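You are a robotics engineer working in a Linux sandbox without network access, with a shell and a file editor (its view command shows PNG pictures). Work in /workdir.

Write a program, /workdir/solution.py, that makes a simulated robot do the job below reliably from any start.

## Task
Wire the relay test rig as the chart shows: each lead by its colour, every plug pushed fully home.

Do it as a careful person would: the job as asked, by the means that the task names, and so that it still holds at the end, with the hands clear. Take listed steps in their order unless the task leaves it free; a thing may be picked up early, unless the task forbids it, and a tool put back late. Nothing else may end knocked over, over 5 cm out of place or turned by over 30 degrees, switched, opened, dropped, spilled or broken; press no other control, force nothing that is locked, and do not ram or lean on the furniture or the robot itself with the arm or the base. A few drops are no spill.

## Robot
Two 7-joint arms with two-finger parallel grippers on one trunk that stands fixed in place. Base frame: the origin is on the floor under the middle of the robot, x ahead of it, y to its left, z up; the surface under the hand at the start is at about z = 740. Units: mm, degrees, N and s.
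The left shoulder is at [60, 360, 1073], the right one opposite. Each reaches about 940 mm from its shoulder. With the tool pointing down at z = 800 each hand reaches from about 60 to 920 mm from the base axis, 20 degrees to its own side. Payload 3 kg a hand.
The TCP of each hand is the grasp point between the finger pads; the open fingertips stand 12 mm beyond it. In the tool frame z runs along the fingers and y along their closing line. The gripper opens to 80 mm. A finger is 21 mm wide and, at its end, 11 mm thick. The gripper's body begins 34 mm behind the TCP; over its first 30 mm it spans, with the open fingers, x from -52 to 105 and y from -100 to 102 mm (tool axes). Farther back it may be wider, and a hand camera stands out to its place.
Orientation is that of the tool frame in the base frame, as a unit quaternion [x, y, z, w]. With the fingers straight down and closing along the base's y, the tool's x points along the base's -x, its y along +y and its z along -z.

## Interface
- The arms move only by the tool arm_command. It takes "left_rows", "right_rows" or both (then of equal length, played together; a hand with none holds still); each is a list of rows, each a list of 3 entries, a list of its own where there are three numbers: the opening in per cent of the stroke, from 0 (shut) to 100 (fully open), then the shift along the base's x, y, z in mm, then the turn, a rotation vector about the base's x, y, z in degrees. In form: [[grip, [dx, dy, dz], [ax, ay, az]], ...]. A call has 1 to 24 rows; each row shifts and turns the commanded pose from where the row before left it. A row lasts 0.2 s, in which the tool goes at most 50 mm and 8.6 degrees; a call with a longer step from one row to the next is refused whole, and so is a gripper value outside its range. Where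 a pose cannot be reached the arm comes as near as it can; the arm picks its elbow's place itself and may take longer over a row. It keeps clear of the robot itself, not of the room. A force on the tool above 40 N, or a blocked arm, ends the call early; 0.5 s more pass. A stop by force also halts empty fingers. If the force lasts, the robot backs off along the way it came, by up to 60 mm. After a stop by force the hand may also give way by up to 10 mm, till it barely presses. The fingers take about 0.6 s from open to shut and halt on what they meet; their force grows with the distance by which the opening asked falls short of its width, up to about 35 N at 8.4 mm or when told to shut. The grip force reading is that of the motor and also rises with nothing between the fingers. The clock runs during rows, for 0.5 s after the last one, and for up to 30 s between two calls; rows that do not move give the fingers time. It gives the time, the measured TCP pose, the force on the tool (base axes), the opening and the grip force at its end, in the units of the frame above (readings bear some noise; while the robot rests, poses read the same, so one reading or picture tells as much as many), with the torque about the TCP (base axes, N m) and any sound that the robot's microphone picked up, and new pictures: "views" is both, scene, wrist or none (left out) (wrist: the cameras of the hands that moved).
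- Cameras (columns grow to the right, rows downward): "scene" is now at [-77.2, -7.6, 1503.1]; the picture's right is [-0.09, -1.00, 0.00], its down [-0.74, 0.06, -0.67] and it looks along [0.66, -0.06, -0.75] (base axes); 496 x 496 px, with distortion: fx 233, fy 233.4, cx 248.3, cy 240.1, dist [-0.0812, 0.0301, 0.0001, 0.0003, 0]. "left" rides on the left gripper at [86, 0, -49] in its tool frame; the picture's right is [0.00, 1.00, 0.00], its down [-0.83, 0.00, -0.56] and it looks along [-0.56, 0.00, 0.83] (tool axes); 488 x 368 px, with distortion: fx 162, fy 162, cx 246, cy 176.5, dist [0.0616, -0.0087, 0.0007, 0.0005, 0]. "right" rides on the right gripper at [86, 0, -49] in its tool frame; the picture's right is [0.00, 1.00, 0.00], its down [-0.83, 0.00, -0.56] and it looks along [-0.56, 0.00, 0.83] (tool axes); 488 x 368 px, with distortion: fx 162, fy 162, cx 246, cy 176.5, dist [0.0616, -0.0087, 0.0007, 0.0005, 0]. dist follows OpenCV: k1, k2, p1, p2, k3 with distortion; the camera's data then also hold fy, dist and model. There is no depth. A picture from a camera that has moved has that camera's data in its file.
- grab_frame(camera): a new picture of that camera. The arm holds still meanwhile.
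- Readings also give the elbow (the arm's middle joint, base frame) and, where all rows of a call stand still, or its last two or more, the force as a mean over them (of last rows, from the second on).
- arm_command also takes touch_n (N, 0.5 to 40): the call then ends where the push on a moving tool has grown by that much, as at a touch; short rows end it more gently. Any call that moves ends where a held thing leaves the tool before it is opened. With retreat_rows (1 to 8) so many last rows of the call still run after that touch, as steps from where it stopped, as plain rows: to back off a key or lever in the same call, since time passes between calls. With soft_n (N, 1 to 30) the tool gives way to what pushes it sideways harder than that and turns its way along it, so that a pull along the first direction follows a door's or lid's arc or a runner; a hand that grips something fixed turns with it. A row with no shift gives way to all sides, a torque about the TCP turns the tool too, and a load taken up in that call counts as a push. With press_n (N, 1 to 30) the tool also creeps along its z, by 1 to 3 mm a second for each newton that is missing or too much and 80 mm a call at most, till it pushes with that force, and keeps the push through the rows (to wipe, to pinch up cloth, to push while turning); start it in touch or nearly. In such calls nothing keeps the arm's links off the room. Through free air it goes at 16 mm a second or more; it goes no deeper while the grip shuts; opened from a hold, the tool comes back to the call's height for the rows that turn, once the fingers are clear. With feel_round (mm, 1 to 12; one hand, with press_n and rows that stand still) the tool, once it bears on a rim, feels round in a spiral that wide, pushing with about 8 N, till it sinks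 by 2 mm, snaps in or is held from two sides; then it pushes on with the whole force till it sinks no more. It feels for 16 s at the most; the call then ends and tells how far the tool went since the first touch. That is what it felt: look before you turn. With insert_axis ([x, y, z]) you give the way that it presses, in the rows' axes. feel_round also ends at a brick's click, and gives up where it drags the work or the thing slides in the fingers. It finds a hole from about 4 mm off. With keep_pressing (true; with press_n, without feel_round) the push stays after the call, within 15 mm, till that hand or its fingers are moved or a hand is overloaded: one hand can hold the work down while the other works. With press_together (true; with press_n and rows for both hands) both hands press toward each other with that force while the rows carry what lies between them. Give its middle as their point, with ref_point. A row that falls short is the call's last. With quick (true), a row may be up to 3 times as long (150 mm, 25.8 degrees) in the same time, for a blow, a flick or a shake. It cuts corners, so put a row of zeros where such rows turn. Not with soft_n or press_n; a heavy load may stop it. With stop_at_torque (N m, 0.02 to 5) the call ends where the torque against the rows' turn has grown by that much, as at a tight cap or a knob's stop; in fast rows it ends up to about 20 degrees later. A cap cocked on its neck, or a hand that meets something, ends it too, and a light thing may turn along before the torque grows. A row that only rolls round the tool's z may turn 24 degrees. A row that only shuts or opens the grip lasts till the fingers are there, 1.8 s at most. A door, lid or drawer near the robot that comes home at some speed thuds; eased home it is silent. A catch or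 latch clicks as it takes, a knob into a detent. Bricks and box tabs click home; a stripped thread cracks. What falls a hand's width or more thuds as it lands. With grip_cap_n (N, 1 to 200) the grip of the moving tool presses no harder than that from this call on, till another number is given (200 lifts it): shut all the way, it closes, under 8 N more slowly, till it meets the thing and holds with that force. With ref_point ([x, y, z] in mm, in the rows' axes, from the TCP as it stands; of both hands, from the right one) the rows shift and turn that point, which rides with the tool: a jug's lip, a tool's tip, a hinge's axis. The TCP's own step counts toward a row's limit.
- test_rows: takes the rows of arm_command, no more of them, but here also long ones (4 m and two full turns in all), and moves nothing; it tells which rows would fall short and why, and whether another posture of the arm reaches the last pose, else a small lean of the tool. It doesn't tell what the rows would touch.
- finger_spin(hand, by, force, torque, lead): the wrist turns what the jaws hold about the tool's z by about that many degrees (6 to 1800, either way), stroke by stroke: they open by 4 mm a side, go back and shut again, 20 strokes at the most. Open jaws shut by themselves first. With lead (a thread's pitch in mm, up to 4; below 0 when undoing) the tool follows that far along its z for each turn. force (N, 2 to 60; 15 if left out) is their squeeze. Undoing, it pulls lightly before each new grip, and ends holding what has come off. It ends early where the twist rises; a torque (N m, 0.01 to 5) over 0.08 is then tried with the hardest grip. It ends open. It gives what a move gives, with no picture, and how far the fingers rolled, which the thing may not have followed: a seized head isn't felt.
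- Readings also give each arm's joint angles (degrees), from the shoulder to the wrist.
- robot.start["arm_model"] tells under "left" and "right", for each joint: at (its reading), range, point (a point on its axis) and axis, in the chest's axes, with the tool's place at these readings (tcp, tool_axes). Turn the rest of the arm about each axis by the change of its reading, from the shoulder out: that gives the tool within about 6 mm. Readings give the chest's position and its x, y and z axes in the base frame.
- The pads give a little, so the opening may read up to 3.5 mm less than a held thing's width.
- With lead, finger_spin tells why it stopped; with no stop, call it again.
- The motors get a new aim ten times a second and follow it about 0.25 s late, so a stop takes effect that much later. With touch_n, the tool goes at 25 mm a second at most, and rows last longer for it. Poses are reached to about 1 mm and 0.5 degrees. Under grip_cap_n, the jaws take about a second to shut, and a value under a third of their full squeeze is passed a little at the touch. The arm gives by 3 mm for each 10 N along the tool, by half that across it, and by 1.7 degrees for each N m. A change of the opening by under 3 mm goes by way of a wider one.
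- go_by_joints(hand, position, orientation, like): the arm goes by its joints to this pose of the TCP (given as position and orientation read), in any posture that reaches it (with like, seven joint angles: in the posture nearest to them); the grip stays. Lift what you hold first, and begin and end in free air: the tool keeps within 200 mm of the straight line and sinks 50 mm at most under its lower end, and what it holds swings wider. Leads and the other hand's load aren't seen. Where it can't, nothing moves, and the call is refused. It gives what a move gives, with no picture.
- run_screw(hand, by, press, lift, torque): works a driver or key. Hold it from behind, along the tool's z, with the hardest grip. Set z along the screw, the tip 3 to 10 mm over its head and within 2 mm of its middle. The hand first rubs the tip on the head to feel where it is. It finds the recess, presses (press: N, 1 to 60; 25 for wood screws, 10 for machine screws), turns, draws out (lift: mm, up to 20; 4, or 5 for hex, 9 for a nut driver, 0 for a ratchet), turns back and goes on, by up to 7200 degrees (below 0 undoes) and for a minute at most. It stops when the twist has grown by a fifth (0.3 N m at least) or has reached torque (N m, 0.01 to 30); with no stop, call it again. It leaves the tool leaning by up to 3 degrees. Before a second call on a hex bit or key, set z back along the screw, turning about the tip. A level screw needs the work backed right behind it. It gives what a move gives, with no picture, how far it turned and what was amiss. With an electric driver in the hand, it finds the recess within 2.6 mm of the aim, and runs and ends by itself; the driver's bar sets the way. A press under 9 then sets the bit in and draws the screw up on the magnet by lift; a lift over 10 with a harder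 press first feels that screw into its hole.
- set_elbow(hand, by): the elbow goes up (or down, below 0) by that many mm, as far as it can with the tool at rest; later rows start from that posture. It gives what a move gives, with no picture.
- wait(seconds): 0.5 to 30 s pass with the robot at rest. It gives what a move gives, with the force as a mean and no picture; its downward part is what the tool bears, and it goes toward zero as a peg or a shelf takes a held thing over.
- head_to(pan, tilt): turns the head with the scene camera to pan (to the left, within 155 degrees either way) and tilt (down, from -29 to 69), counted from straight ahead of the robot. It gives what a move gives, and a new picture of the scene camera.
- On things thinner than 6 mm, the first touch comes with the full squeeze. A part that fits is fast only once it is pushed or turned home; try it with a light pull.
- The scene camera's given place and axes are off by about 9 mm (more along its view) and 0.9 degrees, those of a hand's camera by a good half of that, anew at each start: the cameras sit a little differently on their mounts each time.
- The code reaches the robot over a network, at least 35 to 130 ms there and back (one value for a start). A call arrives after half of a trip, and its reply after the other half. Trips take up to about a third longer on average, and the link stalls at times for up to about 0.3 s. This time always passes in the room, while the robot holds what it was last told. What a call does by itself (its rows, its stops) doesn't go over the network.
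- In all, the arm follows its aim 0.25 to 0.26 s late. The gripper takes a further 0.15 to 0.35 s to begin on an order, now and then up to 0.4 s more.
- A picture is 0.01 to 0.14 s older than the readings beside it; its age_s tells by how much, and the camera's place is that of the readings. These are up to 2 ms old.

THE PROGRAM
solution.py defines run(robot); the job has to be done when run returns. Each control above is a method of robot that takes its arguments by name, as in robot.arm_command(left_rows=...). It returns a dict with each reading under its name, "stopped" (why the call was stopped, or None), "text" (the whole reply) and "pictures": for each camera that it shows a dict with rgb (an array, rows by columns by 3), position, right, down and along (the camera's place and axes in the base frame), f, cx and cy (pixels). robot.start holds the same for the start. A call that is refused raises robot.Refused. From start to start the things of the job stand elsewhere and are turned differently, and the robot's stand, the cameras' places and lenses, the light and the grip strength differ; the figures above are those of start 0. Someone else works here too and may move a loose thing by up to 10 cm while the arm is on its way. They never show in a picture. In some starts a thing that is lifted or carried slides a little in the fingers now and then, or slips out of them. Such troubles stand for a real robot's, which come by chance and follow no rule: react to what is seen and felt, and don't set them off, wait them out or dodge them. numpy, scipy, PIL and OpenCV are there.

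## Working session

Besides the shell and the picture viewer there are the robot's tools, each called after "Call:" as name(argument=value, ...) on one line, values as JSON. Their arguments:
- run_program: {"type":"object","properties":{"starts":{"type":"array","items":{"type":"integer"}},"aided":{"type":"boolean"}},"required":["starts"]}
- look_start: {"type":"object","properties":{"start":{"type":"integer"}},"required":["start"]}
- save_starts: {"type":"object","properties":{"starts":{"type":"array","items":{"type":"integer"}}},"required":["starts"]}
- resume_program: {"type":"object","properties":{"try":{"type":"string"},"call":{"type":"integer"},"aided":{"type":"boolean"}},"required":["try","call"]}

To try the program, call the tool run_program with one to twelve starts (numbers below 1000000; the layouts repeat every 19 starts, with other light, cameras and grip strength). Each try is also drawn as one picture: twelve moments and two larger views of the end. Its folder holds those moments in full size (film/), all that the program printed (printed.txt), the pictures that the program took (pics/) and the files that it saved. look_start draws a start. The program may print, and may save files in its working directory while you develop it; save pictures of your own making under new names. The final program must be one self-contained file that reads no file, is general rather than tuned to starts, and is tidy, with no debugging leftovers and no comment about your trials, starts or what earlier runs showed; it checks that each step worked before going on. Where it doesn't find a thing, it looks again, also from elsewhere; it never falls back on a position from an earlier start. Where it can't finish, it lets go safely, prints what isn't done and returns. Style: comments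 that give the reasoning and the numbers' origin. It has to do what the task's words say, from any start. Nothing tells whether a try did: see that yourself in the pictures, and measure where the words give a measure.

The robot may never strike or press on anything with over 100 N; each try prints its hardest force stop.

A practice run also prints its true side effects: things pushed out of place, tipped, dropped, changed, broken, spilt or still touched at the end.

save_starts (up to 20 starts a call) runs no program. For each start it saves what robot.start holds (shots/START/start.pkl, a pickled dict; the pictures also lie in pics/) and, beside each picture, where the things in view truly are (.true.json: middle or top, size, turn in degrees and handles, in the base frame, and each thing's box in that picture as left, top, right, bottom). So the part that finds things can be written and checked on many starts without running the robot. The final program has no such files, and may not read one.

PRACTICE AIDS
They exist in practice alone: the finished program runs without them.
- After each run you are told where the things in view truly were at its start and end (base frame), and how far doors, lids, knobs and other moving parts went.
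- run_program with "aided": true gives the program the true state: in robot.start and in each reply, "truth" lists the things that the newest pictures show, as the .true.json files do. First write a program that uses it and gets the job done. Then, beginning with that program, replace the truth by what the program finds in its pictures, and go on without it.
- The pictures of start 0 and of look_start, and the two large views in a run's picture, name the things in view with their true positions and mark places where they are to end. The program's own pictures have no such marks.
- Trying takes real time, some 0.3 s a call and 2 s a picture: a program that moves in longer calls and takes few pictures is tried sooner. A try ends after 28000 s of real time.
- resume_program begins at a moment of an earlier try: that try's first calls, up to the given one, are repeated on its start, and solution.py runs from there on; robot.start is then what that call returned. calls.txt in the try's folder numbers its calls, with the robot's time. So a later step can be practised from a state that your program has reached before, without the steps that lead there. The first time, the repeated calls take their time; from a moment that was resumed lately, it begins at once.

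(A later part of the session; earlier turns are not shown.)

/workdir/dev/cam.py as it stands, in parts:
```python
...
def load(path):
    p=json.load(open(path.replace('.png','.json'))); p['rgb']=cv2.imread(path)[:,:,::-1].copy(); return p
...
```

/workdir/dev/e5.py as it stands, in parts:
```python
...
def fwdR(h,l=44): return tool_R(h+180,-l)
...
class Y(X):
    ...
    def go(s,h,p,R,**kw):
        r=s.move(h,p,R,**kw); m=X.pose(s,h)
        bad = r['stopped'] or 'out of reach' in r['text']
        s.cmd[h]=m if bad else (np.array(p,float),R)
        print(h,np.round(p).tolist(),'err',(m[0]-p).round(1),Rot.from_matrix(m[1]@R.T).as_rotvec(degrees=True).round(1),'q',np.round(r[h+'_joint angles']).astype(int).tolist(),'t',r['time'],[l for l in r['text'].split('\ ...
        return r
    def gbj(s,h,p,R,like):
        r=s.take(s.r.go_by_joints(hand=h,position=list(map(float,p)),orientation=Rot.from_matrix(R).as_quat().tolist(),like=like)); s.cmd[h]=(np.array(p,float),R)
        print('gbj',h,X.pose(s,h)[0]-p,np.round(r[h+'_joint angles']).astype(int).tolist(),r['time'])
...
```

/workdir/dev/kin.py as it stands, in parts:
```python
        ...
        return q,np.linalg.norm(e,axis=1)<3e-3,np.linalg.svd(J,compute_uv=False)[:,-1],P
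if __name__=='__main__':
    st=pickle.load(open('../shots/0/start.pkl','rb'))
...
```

```bash
cd /workdir && cat dev/e5.py dev/t2.py dev/mont.py; cat dev/e4.py
```

```text
import cv2
def fwdR(h,l=44): return tool_R(h+180,-l)
def sproj(p,X):
    c=(X-np.array(p['position']))@np.array([p['right'],p['down'],p['along']]).T
    K=np.array([[p['f'],0,p['cx']],[0,p['fy'],p['cy']],[0,0,1.]])
    return cv2.projectPoints(c,np.zeros(3),np.zeros(3),K,np.array(p['dist'],float))[0].reshape(-1,2)
def ortho(p,O,U,V,w,h,res):
    u,v=np.meshgrid(np.arange(w)*res,np.arange(h)*res)
    X=np.array(O)+u[...,None]*np.array(U)+v[...,None]*np.array(V)
    uv=sproj(p,X.reshape(-1,3)).reshape(h,w,2).astype(np.float32)
    return cv2.remap(p['rgb'],uv[...,0],uv[...,1],cv2.INTER_CUBIC)
def jig(p):
    im=ortho(p,[1150,600,840],[0,-1,0],[-1,0,0],300,200,4.0).astype(np.float32)
    n=im/np.median(im[70:170,50:250].reshape(-1,3),0)
    g=np.clip((n[...,1]-np.maximum(n[...,0],n[...,2]))/0.12,0,1)
    b=np.clip((n[...,2]-n[...,0])/0.15,0,1)*(n[...,2]>n[...,1])
    sc=cv2.blur(g,(25,19))*cv2.blur(b,(61,39)); j,i=np.unravel_index(sc.argmax(),sc.shape)
    return 1150-4*j-80,600-4*i
class Y(X):
    def __init__(s,robot):
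        X.__init__(s,robot); s.cmd={h:X.pose(s,h) for h in ('left','right')}
    def pose(s,h): return s.cmd[h]
    def go(s,h,p,R,**kw):
        r=s.move(h,p,R,**kw); m=X.pose(s,h)
        bad = r['stopped'] or 'out of reach' in r['text']
        s.cmd[h]=m if bad else (np.array(p,float),R)
        print(h,np.round(p).tolist(),'err',(m[0]-p).round(1),Rot.from_matrix(m[1]@R.T).as_rotvec(degrees=True).round(1),'q',np.round(r[h+'_joint angles']).astype(int).tolist(),'t',r['time'],[l for l in r['text'].split('\n') if 'reach' in l or 'stop' in l])
        return r
    def gbj(s,h,p,R,like):
        r=s.take(s.r.go_by_joints(hand=h,position=list(map(float,p)),orientation=Rot.from_matrix(R).as_quat().tolist(),like=like)); s.cmd[h]=(np.array(p,float),R)
        print('gbj',h,X.pose(s,h)[0]-p,np.round(r[h+'_joint angles']).astype(int).tolist(),r['time'])
def run(robot):
    x=Y(robot); Fx,Fy=jig(robot.start['pictures']['scene']); print(Fx,Fy)
    park={'left':([350,600,1050],fwdR(60)),'right':([350,-600,1050],fwdR(-60))}
    x.gbj('left',*park['left'],[-20,-10,0,140,-70,50,-30])
    x.gbj('right',*park['right'],[-20,-10,0,140,70,50,30])
    x.take(robot.grab_frame(camera='scene'))
    for h,s in (('left',1),('right',-1)):
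        x.go(h,[Fx-200,Fy+s*300,980],fwdR(s*30),still=0)
        x.go(h,[Fx-200,Fy+s*170,930],fwdR(0),still=2,views='wrist')
        x.go(h,[Fx-170,Fy+s*60,885],fwdR(s*40),still=2,views='wrist')
        x.go(h,[Fx-170,Fy+s*100,885],fwdR(s*85),still=2,views='wrist')
        x.go(h,[Fx-190,Fy+s*230,885],fwdR(s*10),still=0)
        x.go(h,[Fx-160,Fy+s*230,815],fwdR(s*10),still=2,views='wrist')
        x.go(h,[Fx-160,Fy+s*285,815],fwdR(-s*12),still=2,views='wrist')
        x.go(h,[Fx-140,Fy-s*60,815],fwdR(0),still=2,views='wrist')
        x.go(h,[Fx-140,Fy+s*60,950],fwdR(0),still=0)
        if s>0:
            x.go(h,[Fx-20,Fy+30,1130],fwdR(0,58),still=2,views='wrist')
        x.go(h,[Fx-200,Fy+s*300,1050],fwdR(s*30))
        x.go(h,*park[h])
    x.save()
from cam import *
ims=[]
for s in range(19):
    st=pickle.load(open(f'../shots/{s}/start.pkl','rb')); p=st['pictures']['scene']
    im=ortho(p,[1150,600,840],[0,-1,0],[-1,0,0],300,200,4.0).astype(np.float32)
    tab=ortho(p,[600,400,740],[0,-1,0],[-1,0,0],100,30,8.0).reshape(-1,3)
    w=np.median(tab,0); n=im/w
    g=np.clip((n[...,1]-np.maximum(n[...,0],n[...,2]))/0.12,0,1)
    b=np.clip((n[...,2]-n[...,0])/0.15,0,1)*(n[...,2]>n[...,1])
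    G=cv2.blur(g,(25,19)); B=cv2.blur(b,(61,39))
    sc=G*B; j,i=np.unravel_index(sc.argmax(),sc.shape)
    print(s,w,1150-4*j,600-4*i,G[j,i].round(2),B[j,i].round(2), st['head pan, tilt'], st['left_position'],st['right_position'], st['pictures']['left']['f'], st['pictures']['right']['f'], st['chest axes'][0], st['chest position'])
    cv2.circle(im,(i,j),3,(255,0,255),-1); ims.append(im.astype(np.uint8))
ims.append(ims[0]*0)
cv2.imwrite('../tmp/a.png',np.vstack([np.hstack(ims[i:i+5]) for i in range(0,20,5)])[:,:,::-1])
import sys
from PIL import Image, ImageDraw
# usage: mont.py out scale cols files...
out,scale,cols=sys.argv[1],float(sys.argv[2]),int(sys.argv[3]); fs=sys.argv[4:]
ims=[]
for f in fs:
    a=Image.open(f).convert('RGB')
    if a.size==(488,368): a=a.rotate(180)
    a=a.resize((int(a.width*scale),int(a.height*scale)),Image.LANCZOS)
    ImageDraw.Draw(a).text((3,3),f.split('/')[-1],fill='red'); ims.append(a)
w=max(a.width for a in ims); h=max(a.height for a in ims)
M=Image.new('RGB',(w*cols,h*((len(ims)+cols-1)//cols)))
for i,a in enumerate(ims): M.paste(a,((i%cols)*w,(i//cols)*h))
M.save(out)
def brief(r, col):
    for t in r.get('truth', []):
        if t['name'].startswith(col): print('    ', t['name'], t['centre'], t.get('yaw'), t.get('tilt'), t.get('corners'))
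def job(x, robot, h, col, c, hd, sock, shd, lean, fwd, like, box):
    RR = (lambda a: tool_R(a+180,-lean)) if fwd else (lambda a: tool_R(a,lean))
    g = np.array(c,float) + hv(hd)*(8-23); g[2]=756.8
    r=x.take(robot.go_by_joints(hand=h, position=(g+[0,0,200]).tolist(), orientation=Rot.from_matrix(RR(hd)).as_quat().tolist(), like=like)); show(r,h,'gbj')
    x.move(h, g+[0,0,120], RR(hd), grip=30, still=2)
    r=x.move(h, g+[0,0,30], RR(hd), still=3, views='wrist'); show(r,h,'above')
    r=x.move(h, g, RR(hd), mm=10, still=3, views='wrist'); show(r,h,'down')
    r=x.move(h, grip=0, still=2, views='wrist'); show(r,h,'grip'); brief(r,col)
    r=x.move(h, g+[0,0,60], RR(hd), mm=20, still=2, views='wrist'); show(r,h,'lift'); brief(r,col)
    s=np.array(sock,float)+[0,0,10.5]
    d,w,n=x.steps(h, s-hv(shd)*120, RR(shd))
    t=robot.test_rows(**{h+'_rows':[[0,d.tolist(),w.tolist()]]}); print({k:v for k,v in t.items()})
    r=x.move(h, s-hv(shd)*120, RR(shd), still=2, views='wrist'); show(r,h,'pre'); brief(r,col)
    r=x.move(h, s-hv(shd)*50, RR(shd), mm=20, still=3, views='wrist'); show(r,h,'near'); brief(r,col)
    r=x.move(h, s-hv(shd)*30, RR(shd), mm=2, touch_n=3, views='wrist'); show(r,h,'touch'); brief(r,col)
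    r=x.take(robot.arm_command(**{h+'_rows':[[0,[0,0,0],[0,0,0]]]*5}, press_n=12, feel_round=5, insert_axis=hv(shd).tolist(), views='wrist')); show(r,h,'feel'); print([l for l in r['text'].split('\n') if not l.startswith(('left_','right_','chest','head'))]); brief(r,(col,box))
    for i in range(8):
        p,R=x.pose(h)
        r=x.take(robot.arm_command(**{h+'_rows':[[0,(hv(shd)*1).tolist(),[0,0,0]]]*1+[[0,[0,0,0],[0,0,0]]]*3})); show(r,h,'push')
        if np.linalg.norm(r[h+'_force'])>16: break
    r=x.move(h, grip=30, still=2, views='wrist'); show(r,h,'open'); brief(r,(col,box))
    p,R=x.pose(h)
    r=x.move(h, p-hv(shd)*30+[0,0,50], still=2, views='wrist'); show(r,h,'back'); brief(r,col)
    r=x.move(h, p-hv(shd)*100+[0,0,200], still=2, views='both')
def run(robot):
    x = X(robot); t0=time.time()
    x.move('right', [450,-450,1100], tool_R(0,0))
    job(x, robot, 'left', 'red', [442,355,746], 90.5, [576.5,229.3,790], -2, 42, True, [17, 30, -2, 133, -58, 48, -23], 'bench')
    x.move('left', [450,450,1100], tool_R(180,0))
    n=hv(-7); u=hv(83)
    job(x, robot, 'right', 'green', [423,-277,746], -95, np.array([658,-204,790])-95*n, -7, 33, False, [20, 30, 0, 133, 58, 48, -160], 'mill')
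    x.save()
```

```bash
cd /workdir && python -c "
import pickle
st=pickle.load(open('shots/0/start.pkl','rb'))
print(st['text'][:3000])
print(st['arm_model'])
for s in range(19):
    st=pickle.load(open(f'shots/{s}/start.pkl','rb'))
    print(s,st['left_position'],st['left_orientation'],st['left_joint angles'],st['right_position'],st['right_joint angles'])
"; cat shots/0/pics/000_scene.true.json | head -c 3000
```

```text
time: 0.0
left_position: [572.0, 306.3, 1072.9]
left_orientation: [0.0, 1.0, 0.0, 0.0]
left_force: [-0.4, 0.7, -0.1]
left_torque: [-0.02, 0.01, 0.0]
left_grip_width: 79.9
left_finger_force: 0.0
left_joint angles: [2.7, -5.6, 3.2, 124.8, 0.4, 60.8, 5.8]
left_elbow: [109.8, 351.9, 1392.1]
right_position: [508.9, -202.8, 1127.4]
right_orientation: [-0.001, 1.0, 0.0, 0.0]
right_force: [0.7, 0.2, 0.2]
right_torque: [0.01, -0.01, -0.01]
right_grip_width: 80.0
right_finger_force: 0.0
right_joint angles: [10.4, -14.8, 8.1, 126.3, 2.2, 68.3, 17.4]
right_elbow: [54.3, -346.1, 1399.1]
chest position: [0.1, 0.1, 1073.0]
chest axes: [[1.0, 0.0004, 0.0], [-0.0004, 1.0, 0.0], [0.0, 0.0, 1.0]]
head pan, tilt: [-5.0, 48.2]
{'left': {'at': [2.71, -5.56, 3.21, 124.8, 0.36, 60.75, 5.76], 'range': [[-164.0, 164.0], [-99.0, 99.0], [-164.0, 164.0], [6.0, 174.0], [-164.0, 164.0], [-33.0, 179.0], [-209.0, 119.0]], 'point': [[60.0, 360.0, 0.0], [60.0, 360.0, 0.0], [29.4, 361.4, 314.5], [111.1, 353.0, 322.5], [484.5, 314.9, 206.8], [484.5, 314.9, 206.8], [572.1, 306.2, 99.8]], 'axis': [[0.0, 0.0, -1.0], [0.0473, 0.9989, 0.0], [0.0967, -0.0046, -0.9953], [0.1029, 0.9947, 0.0054], [-0.8681, 0.0872, 0.4886], [0.0999, 0.995, 0.0], [0.0, 0.0, 1.0]], 'slides': [False, False, False, False, False, False, False], 'tcp': [572.1, 306.2, -0.2], 'tool_axes': [[-1.0, -0.0004, 0.0], [-0.0004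, 1.0, 0.0], [0.0, 0.0, -1.0]]}, 'right': {'at': [10.41, -14.76, 8.14, 126.29, 2.23, 68.34, 17.44], 'range': [[-164.0, 164.0], [-99.0, 99.0], [-164.0, 164.0], [6.0, 174.0], [-164.0, 164.0], [-33.0, 179.0], [-209.0, 119.0]], 'point': [[60.0, -360.0, 0.0], [60.0, -360.0, 0.0], [-19.2, -374.5, 305.6], [56.4, -348.8, 326.4], [424.9, -229.5, 261.3], [424.9, -229.5, 261.3], [508.8, -203.1, 154.3]], 'axis': [[0.0, 0.0, 1.0], [-0.1807, 0.9835, 0.0], [-0.2505, -0.046, 0.967], [-0.3136, 0.9489, -0.0361], [0.8866, 0.2789, -0.3691], [-0.3001, 0.9539, 0.0001], [0.0, 0.0001, -1.0]], 'slides': [False, False, False, False, False, False, False], 'tcp': [508.8, -203.1, 54.3], 'tool_axes': [[-1.0, -0.0005, 0.0], [-0.0005, 1.0, 0.0001], [0.0, 0.0001, -1.0]]}}
0 [572.0, 306.3, 1072.9] [0.0, 1.0, 0.0, 0.0] [2.7, -5.6, 3.2, 124.8, 0.4, 60.8, 5.8] [508.9, -202.8, 1127.4] [10.4, -14.8, 8.1, 126.3, 2.2, 68.3, 17.4]
1 [526.1, 168.8, 1135.4] [0.0, 1.0, 0.0, 0.0] [17.0, -9.9, 5.0, 120.2, 0.9, 69.7, 21.6] [535.2, -300.8, 1085.0] [2.4, -12.4, 4.4, 130.3, 1.1, 62.1, 6.3]
2 [510.8, 306.2, 1068.3] [0.0, 1.0, 0.0, 0.0] [2.5, -15.8, 4.1, 136.3, 1.3, 59.5, 5.8] [633.6, -166.0, 1158.4] [13.9, 7.9, 5.1, 95.6, -0.7, 76.5, 19.1]
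3 [522.1, 197.3, 1126.3] [0.0, 1.0, 0.0, 0.0] [11.5, -12.1, 7.4, 123.8, 1.7, 68.2, 18.1] [594.1, -217.5, 1107.2] [10.3, -0.6, 4.6, 113.8, 0.0, 66.8, 14.9]
4 [487.1, 210.4, 1118.1] [0.0, 1.0, 0.0, 0.0] [9.2, -18.6, 9.2, 131.3, 3.2, 67.1, 16.7] [546.9, -162.8, 1114.0] [16.5, -5.6, 5.4, 118.6, 0.6, 67.0, 21.6]
5 [544.6, 208.1, 1149.1] [0.0, 1.0, 0.0, 0.0] [11.1, -9.5, 5.9, 117.7, 1.0, 71.7, 16.6] [504.8, -169.7, 1110.0] [15.6, -12.7, 7.0, 126.8, 1.7, 65.8, 21.8]
6 [538.0, 147.7, 1137.8] [0.0, 1.0, 0.0, 0.0] [18.7, -6.6, 5.1, 116.3, 0.6, 70.3, 23.5] [575.7, -279.3, 1103.1] [5.6, -5.7, 3.1, 120.4, 0.3, 65.3, 8.6]
7 [612.2, 116.7, 1101.2] [0.0, 1.0, 0.0, 0.0] [18.9, 8.6, 5.2, 103.1, -0.8, 68.3, 24.4] [492.8, -343.1, 1156.0] [3.6, -22.8, -1.2, 129.8, -0.5, 73.0, 2.6]
8 [599.0, 15.8, 1086.3] [0.0, 1.0, 0.0, 0.0] [27.8, 15.5, 5.4, 95.8, -1.6, 68.7, 33.5] [462.4, -452.6, 1094.2] [-14.7, -24.6, 1.5, 140.5, 0.7, 64.2, -13.5]
9 [544.8, 205.0, 1059.4] [0.0, 1.0, 0.0, 0.0] [11.8, -5.8, 5.8, 127.1, 0.7, 58.7, 17.2] [503.2, -199.8, 1081.0] [12.2, -13.6, 7.2, 132.1, 1.9, 61.4, 18.3]
10 [488.9, 277.3, 1109.9] [0.0, 1.0, 0.0, 0.0] [3.9, -21.0, 6.4, 134.8, 2.5, 66.1, 8.9] [506.9, -175.0, 1088.1] [16.2, -11.8, 6.0, 129.2, 1.4, 62.5, 21.4]
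11 [491.8, 189.2, 1123.2] [0.0, 1.0, 0.0, 0.0] [12.4, -16.6, 8.4, 128.7, 2.6, 67.8, 19.5] [571.9, -293.9, 1140.9] [3.8, -7.9, 3.4, 117.2, 0.5, 70.6, 7.0]
12 [589.1, 310.0, 1108.3] [0.0, 1.0, 0.0, 0.0] [3.5, -4.3, 1.8, 118.0, 0.1, 66.2, 5.3] [517.2, -193.6, 1103.4] [12.5, -12.0, 7.1, 127.1, 1.6, 64.8, 18.7]
13 [547.2, 196.9, 1110.3] [0.0, 1.0, 0.0, 0.0] [11.1, -7.4, 7.1, 121.2, 1.0, 66.2, 17.7] [532.6, -287.8, 1161.1] [4.2, -14.9, 4.0, 121.6, 1.1, 73.3, 7.8]
14 [474.9, 254.4, 1150.4] [0.0, 1.0, 0.0, 0.0] [5.3, -23.8, 7.8, 131.2, 3.3, 72.4, 11.5] [619.0, -295.9, 1072.8] [4.4, 2.5, 2.2, 115.2, -0.1, 62.3, 6.6]
15 [495.9, 233.4, 1068.1] [0.0, 1.0, 0.0, 0.0] [6.8, -16.0, 9.0, 136.3, 2.9, 59.5, 14.0] [555.9, -179.8, 1069.5] [14.6, -3.3, 5.3, 122.6, 0.3, 60.6, 19.7]
16 [509.7, 175.0, 1136.4] [0.0, 1.0, 0.0, 0.0] [14.5, -13.1, 7.3, 123.3, 1.8, 69.7, 21.0] [463.3, -270.2, 1063.0] [7.4, -22.9, 4.9, 143.7, 2.2, 59.2, 10.7]
17 [547.5, 34.7, 1099.4] [0.0, 1.0, 0.0, 0.0] [26.2, 5.6, 7.8, 107.4, -0.8, 67.1, 34.3] [495.2, -410.2, 1120.1] [-6.4, -21.0, -0.2, 133.5, -0.1, 67.5, -6.6]
18 [638.8, 248.5, 1083.4] [-0.001, 1.0, 0.0, 0.0] [7.1, 6.7, 4.0, 108.3, -0.5, 65.1, 11.3] [482.8, -198.4, 1074.7] [12.4, -16.6, 8.1, 136.0, 2.7, 60.5, 18.8]
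{"time_s": 0.0, "things": [{"name": "red test lead", "centre": [428.0, 120.0, 744.0], "corners": [[380.0, -76.0, 746.0], [380.0, -76.0, 746.0], [443.0, 323.0, 746.0], [443.0, 323.0, 746.0]], "top_z": 747.0, "box": [153, 268, 257, 279]}, {"name": "red banana plug", "centre": [442.0, 355.0, 746.0], "size": [12.0, 14.0, 52.0], "yaw": -1.0, "tilt": 90, "foot_top_z": [740.0, 752.0], "box": [138, 271, 153, 275]}, {"name": "red banana plug", "centre": [369.0, -106.0, 746.0], "size": [12.0, 14.0, 52.0], "yaw": -29.0, "tilt": 90, "foot_top_z": [740.0, 752.0], "box": [257, 277, 273, 283]}, {"name": "blue test lead", "centre": [420.0, 104.0, 743.0], "corners": [[394.0, 303.0, 746.0], [416.0, -99.0, 746.0], [416.0, -99.0, 746.0], [394.0, 303.0, 746.0]], "top_z": 746.0, "box": [156, 268, 262, 284]}, {"name": "blue banana plug", "centre": [389.0, 334.0, 746.0], "size": [12.0, 14.0, 52.0], "yaw": 8.0, "tilt": 90, "foot_top_z": [740.0, 752.0], "box": [140, 282, 157, 287]}, {"name": "blue banana plug", "centre": [411.0, -130.0, 746.0], "size": [12.0, 14.0, 52.0], "yaw": 175.0, "tilt": 90, "foot_top_z": [740.0, 752.0], "box": [262, 269, 278, 272]}, {"name": "green test lead", "centre": [440.0, -40.0, 742.0], "corners": [[426.0, -245.0, 746.0], [426.0, -245.0, 746.0], [454.0, 164.0, 746.0], [454.0, 164.0, 746.0]], "top_z": 746.0, "box": [195, 264, 299, 269]}, {"name": "green banana plug", "centre": [456.0, 196.0, 746.0], "size": [12.0, 14.0, 52.0], "yaw": -159.0, "tilt": 90, "foot_top_z": [740.0, 752.0], "box": [179, 266, 195, 270]}, {"name": "green banana plug", "centre": [423.0, -277.0, 746.0], "size": [12.0, 14.0, 52.0], "yaw": 144.0, "tilt": 90, "foot_top_z": [740.0, 752.0], "box": [299, 263, 314, 267]}, {"name": "yellow test lead", "centre": [490.0, 22.0, 742.0], "corners": [[490.0, 227.0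, 746.0], [489.0, -183.0, 746.0], [489.0, -183.0, 746.0], [490.0, 227.0, 746.0]], "top_z": 746.0, "box": [179, 253, 280, 262]}, {"name": "yellow banana plug", "centre": [490.0, 259.0, 746.0], "size": [12.0, 14.0, 52.0], "yaw": -153.0, "tilt": 90, "foot_top_z": [740.0, 752.0], "box": [165, 260, 179, 263]}, {"name": "yellow banana plug", "centre": [489.0, -215.0, 746.0], "size": [12.0, 14.0, 52.0], "yaw": 130.0, "tilt": 90, "foot_top_z": [740.0, 752.0], "box": [280, 251, 295, 255]}, {"name": "black test lead", "centre": [522.0, 90.0, 742.0], "corners": [[522.0, 295.0, 746.0], [524.0, -115.0, 746.0], [524.0, -115.0, 746.0], [522.0, 295.0, 746.0]], "top_z": 746.0, "box": [163, 248, 263, 257]}, {"name": "black banana plug", "centre": [521.0, 327.0, 746.0], "size": [12.0, 14.0, 52.0], "yaw": -20.0, "tilt": 90, "foot_top_z": [740.0, 752.0], "box": [149, 255, 163, 258]}, {"name": "black banana plug", "centre": [524.0, -147.0, 746.0], "size": [12.0, 14.0, 52.0], "yaw": 13.0, "tilt": 90, "foot_top_z": [740.0, 752.0], "box": [263, 246, 277, 250]}, {"name": "bench supply", "centre": [673.0, 270.0, 802.0], "size": [150.0, 190.0, 125.0], "yaw": -92.0, "tilt": 0, "foot_top_z": [740.0, 865.0]
```

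View /workdir/start0/pics/000_scene.png

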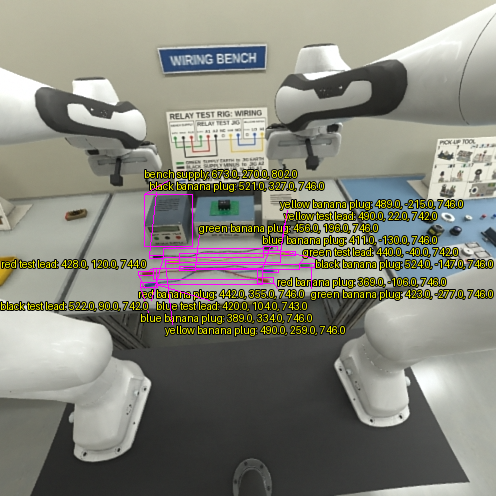

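```bash
cd /workdir && cat > dev/lay.py <<'EOF'
import json,sys,numpy as np,cv2,glob
COL={'red':(0,0,255),'blue':(255,0,0),'green':(0,160,0),'yellow':(0,200,230),'black':(0,0,0)}
def things(s):
    T={}
    for f in glob.glob(f'/workdir/shots/{s}/pics/*.true.json'):
        for t in json.load(open(f))['things']: T[(t['name'],tuple(t['centre']))]=t
    return list(T.values())
def draw(s,sc=0.45):
    T=things(s); jig=[t for t in T if 'jig' in t['name']]
    im=np.full((int(620*sc),int(1100*sc),3),255,np.uint8)
    bx=[t for t in T if t['name'] in('bench supply',) or 'meter' in t['name'] or 'jig' in t['name']]
    x0=np.mean([t['centre'][0] for t in bx])+150
    P=lambda p:(int((550-p[1])*sc),int((x0-p[0])*sc))
    for t in bx:
        a=np.radians(t['yaw']);u=np.array([np.cos(a),np.sin(a)]);v=np.array([-u[1],u[0]]);c=np.array(t['centre'][:2])
        w,d=t['size'][0]/2,t['size'][1]/2
        cv2.polylines(im,[np.array([P(c+i*w*u+j*d*v) for i,j in((1,1),(1,-1),(-1,-1),(-1,1))])],True,(90,90,90),1)
    for t in T:
        c=t['name'].split()[0]
        if 'plug' in t['name']:
            L=[l for l in T if l['name']==c+' test lead']
            p=np.array(t['centre'][:2])
            if L:
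                C=np.array(L[0]['corners'])[:,:2]; e=C[np.linalg.norm(C-p,axis=1).argmin()]; a=(p-e)/np.linalg.norm(p-e)
                cv2.line(im,P(p-26*a),P(p+8*a),COL[c],5);cv2.line(im,P(p),P(p+26*a),(120,120,120),1)
        if 'lead' in t['name']:
            C=np.array(t['corners'])[:,:2]; C=C[np.argsort(C[:,1])]
            cv2.polylines(im,[np.array([P(C[0]),P(t['centre']),P(C[-1])])],False,COL[c],1)
    cv2.putText(im,f'{s} x0={x0-150:.0f}',(5,14),0,0.45,(0,0,0),1); cv2.rectangle(im,(0,0),im.shape[1::-1],(0,0,0))
    return im
if __name__=='__main__':
    ims=[draw(s) for s in range(19)]; ims.append(ims[0]*0)
    cv2.imwrite('/workdir/tmp/a.png',np.vstack([np.hstack(ims[i:i+4]) for i in range(0,20,4)]))
EOF
python dev/lay.py
```

```text
(no output)
```

View /workdir/tmp/a.png

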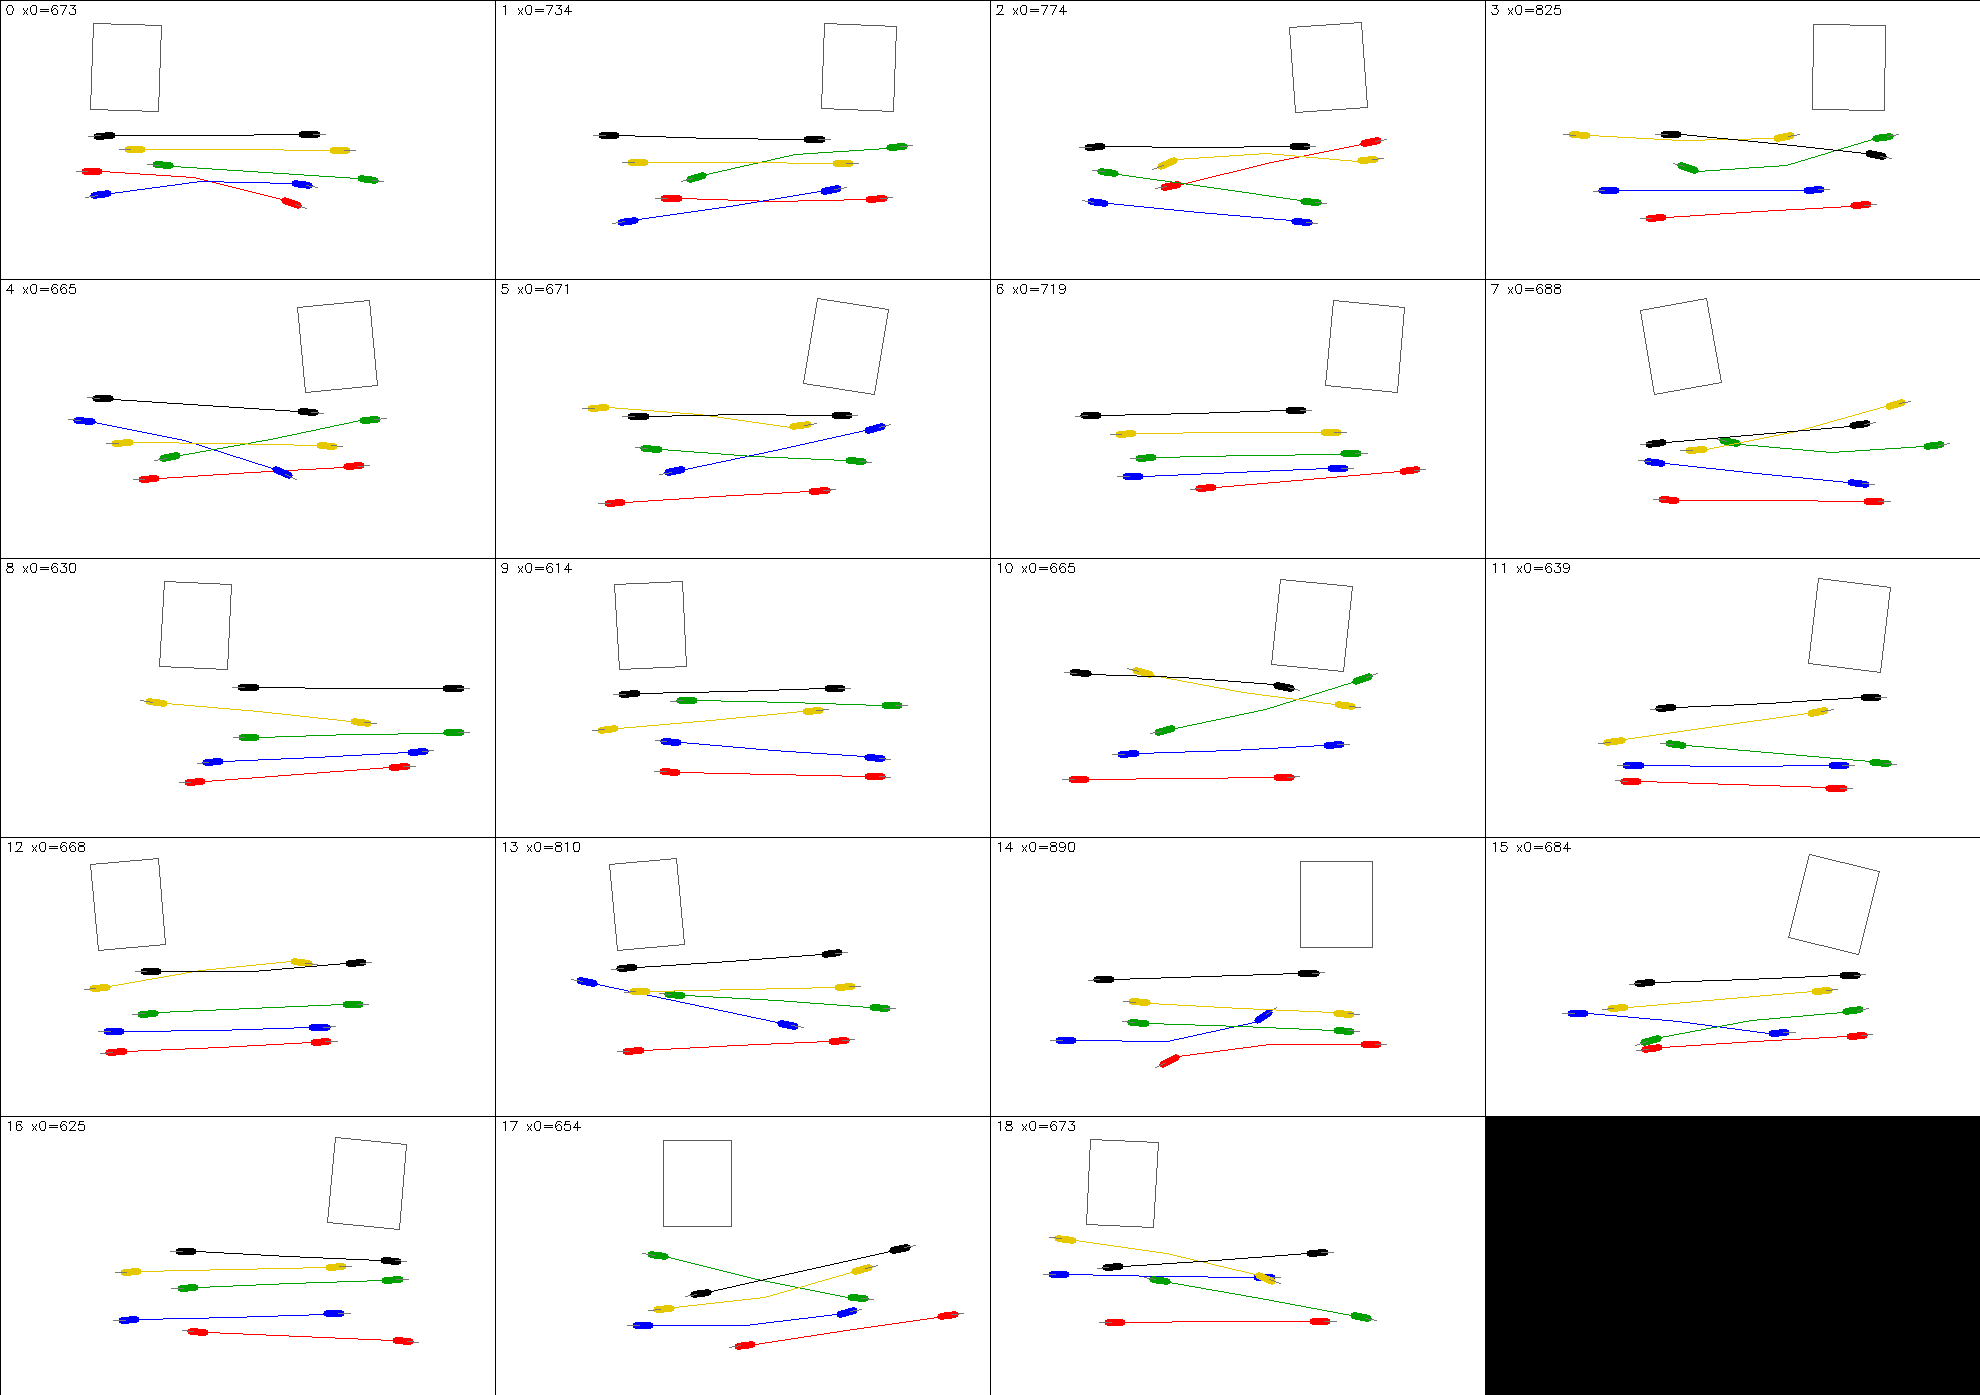

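```bash
cd /workdir/dev && python - <<'EOF'
s=open('e5.py').read()
s=s.replace("""    park={'left':([350,600,1050],fwdR(60)),'right':([350,-600,1050],fwdR(-60))}
    x.gbj('left',*park['left'],[-20,-10,0,140,-70,50,-30])
    x.gbj('right',*park['right'],[-20,-10,0,140,70,50,30])
""","""    park={'left':([380,560,1050],fwdR(70)),'right':([380,-560,1050],fwdR(-70))}
    for h,s in (('left',1),('right',-1)):
        x.go(h,[450,s*480,1050],fwdR(s*110))
        x.go(h,*park[h])
""")
open('e5.py','w').write(s)
EOF
cat explib.py e5.py > ../solution.py
```

```text
(no output)
```

Call:
run_program(starts=[0], aided=true)

```text
start 0: the program ran to its end; ended at 63 s after 28 calls; force stops 0; side effects: none; picture: runs/008_start0/film.png
truly, at the start (base frame, mm): red test lead middle [428.0, 120.0, 744.0]; red banana plug middle [442.0, 355.0, 746.0], turned -1.0 degrees; red banana plug middle [369.0, -106.0, 746.0], turned -29.0 degrees; blue test lead middle [420.0, 104.0, 743.0]; blue banana plug middle [389.0, 334.0, 746.0], turned 8.0 degrees; blue banana plug middle [411.0, -130.0, 746.0], turned 175.0 degrees; green test lead middle [440.0, -40.0, 742.0]; green banana plug middle [456.0, 196.0, 746.0], turned -159.0 degrees; green banana plug middle [423.0, -277.0, 746.0], turned 144.0 degrees; yellow test lead middle [490.0, 22.0, 742.0]; yellow banana plug middle [490.0, 259.0, 746.0], turned -153.0 degrees; yellow banana plug middle [489.0, -215.0, 746.0], turned 130.0 degrees; black test lead middle [522.0, 90.0, 742.0]; black banana plug middle [521.0, 327.0, 746.0], turned -20.0 degrees; black banana plug middle [524.0, -147.0, 746.0], turned 13.0 degrees; bench supply middle [673.0, 270.0, 802.0], turned -92.0 degrees
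truly, at the end (base frame, mm): red test lead middle [428.0, 120.0, 744.0]; red banana plug middle [442.0, 355.0, 746.0], turned -1.0 degrees; red banana plug middle [369.0, -106.0, 746.0], turned -29.0 degrees; blue test lead middle [420.0, 104.0, 743.0]; blue banana plug middle [389.0, 334.0, 746.0], turned 8.0 degrees; blue banana plug middle [411.0, -130.0, 746.0], turned 175.0 degrees; green test lead middle [440.0, -40.0, 742.0]; green banana plug middle [456.0, 196.0, 746.0], turned -159.0 degrees; green banana plug middle [423.0, -277.0, 746.0], turned 144.0 degrees; yellow test lead middle [490.0, 22.0, 742.0]; yellow banana plug middle [490.0, 259.0, 746.0], turned -153.0 degrees; yellow banana plug middle [489.0, -215.0, 746.0], turned 130.0 degrees; black test lead middle [522.0, 90.0, 742.0]; black banana plug middle [521.0, 327.0, 746.0], turned -20.0 degrees; black banana plug middle [524.0, -147.0, 746.0], turned 13.0 degrees
1050] err [-0.5 -1.3 -0.1] [-0.2  0.   0.2] q [-5, -43, -20, 167, -73, 46, -83] t 9.2 []
left [426, 324, 980] err [-1.1 -1.8 -2.8] [-0.  -0.  -0.3] q [10, -31, -2, 170, -84, 26, -68] t 11.2 []
left [426, 194, 930] err [-2.4 -1.5 -2.9] [ 0.1 -0.2  0.3] q [19, -13, 3, 160, -120, 18, -42] t 12.9 []
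left [456, 84, 885] err [-1.9 -0.2 -2.2] [-0.1  0.1 -0. ] q [30, 12, 17, 138, -67, 52, -40] t 15.1 []
left [456, 124, 885] err [-0.3  0.7 -0.3] [-0.1 -0.2 -0.1] q [28, 19, 15, 125, -40, 73, -27] t 17.3 []
left [436, 254, 885] err [-0.2  0.   0.3] [-0.2  0.1 -0.2] q [14, -6, 1, 160, -130, 22, -29] t 19.9 []
left [466, 254, 815] err [ 1.4  0.3 -1.8] [-0.1  0.2  0.1] q [14, 12, 2, 151, -141, 30, -16] t 21.2 []
left [466, 309, 815] err [ 1.6 -0.7 -2. ] [-0.2 -0.   0. ] q [-93, 65, 66, 156, -156, 40, -93] t 25.5 []
left [486, -36, 815] err [ 0.3 -0.7  0.1] [-0.2  0.1  0.2] q [-25, 80, 75, 130, -134, 87, -67] t 28.3 []
left [486, 84, 950] err [-1.4  0.6 -4.1] [-0.4  0.2 -0. ] q [-54, 74, 94, 149, -122, 85, -79] t 29.9 []
left [606, 54, 1130] err [-0.1 -2.5 -1.7] [ 0.1 -0.2  0.1] q [-47, 69, 106, 128, -122, 84, -92] t 31.9 []
left [426, 324, 1050] err [-1.6 -1.9  2.9] [ 0.1 -0.1 -0.4] q [-118, 61, 137, 168, -86, 71, -81] t 35.2 []
left [380, 560, 1050] err [1.1 2.2 1.5] [-0.3 -0.2 -0.1] q [-147, 64, 131, 165, -90, 79, -78] t 37.0 []
right [426, -276, 980] err [-0.5 -0.6  3. ] [ 0.2 -0.2 -0.3] q [18, -29, 0, 168, -76, 32, -67] t 39.7 []
right [426, -146, 930] err [-3.  -1.6  0. ] [-0.2 -0.  -0.2] q [23, -10, 7, 158, -109, 20, -47] t 41.5 []
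right [456, -36, 885] err [-1.  -0.6  1.7] [-0.  -0.3 -0.2] q [33, 16, 18, 131, -64, 57, -41] t 43.6 []
right [456, -76, 885] err [-0.2 -0.7  2.3] [ 0.2  0.1 -0.2] q [32, 23, 16, 118, -37, 78, -26] t 46.6 []
right [436, -206, 885] err [ 2.  -1.  -0.4] [ 0.2 -0.1  0. ] q [18, -4, 5, 158, -119, 26, -33] t 49.4 []
right [466, -206, 815] err [0.4 0.1 0.2] [ 0.2 -0.1  0. ] q [18, 13, 5, 149, -131, 32, -20] t 50.7 []
right [466, -261, 815] err [ 0.1 -1.8 -0.7] [-0.  -0.2 -0.3] q [-80, 54, 69, 156, -155, 42, -75] t 54.6 []
right [486, 84, 815] err [-1.8 -0.9  1. ] [ 0.   0.1 -0.4] q [-14, 74, 73, 123, -128, 84, -64] t 57.1 []
right [486, -36, 950] err [ 1.9  0.5 -2.2] [ 0.2  0.1 -0.2] q [-44, 65, 92, 142, -116, 81, -73] t 58.7 []
right [426, -276, 1050] err [-0.6 -0.6 -2. ] [ 0.2  0.2 -0.1] q [-94, 69, 128, 164, -91, 91, -73] t 61.0 []
right [380, -560, 1050] err [-1.7 -3.8 -1.2] [ 0.3  0.  -0.1] q [-150, 62, 132, 165, -89, 76, -78] t 63.3 []
```

```bash
cd /workdir && ls runs/008_start0/pics/*.png | tr '\n' ' '; python dev/mont.py tmp/a.png 1 4 $(ls runs/008_start0/pics/*.png | tail -n +4)
```

```text
runs/008_start0/pics/000_left.png runs/008_start0/pics/000_right.png runs/008_start0/pics/000_scene.png runs/008_start0/pics/006_scene.png runs/008_start0/pics/008_left.png runs/008_start0/pics/009_left.png runs/008_start0/pics/011_left.png runs/008_start0/pics/013_left.png runs/008_start0/pics/015_left.png runs/008_start0/pics/016_left.png runs/008_start0/pics/019_left.png runs/008_start0/pics/024_right.png runs/008_start0/pics/026_right.png runs/008_start0/pics/027_right.png runs/008_start0/pics/030_right.png runs/008_start0/pics/031_right.png runs/008_start0/pics/033_right.png 
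```

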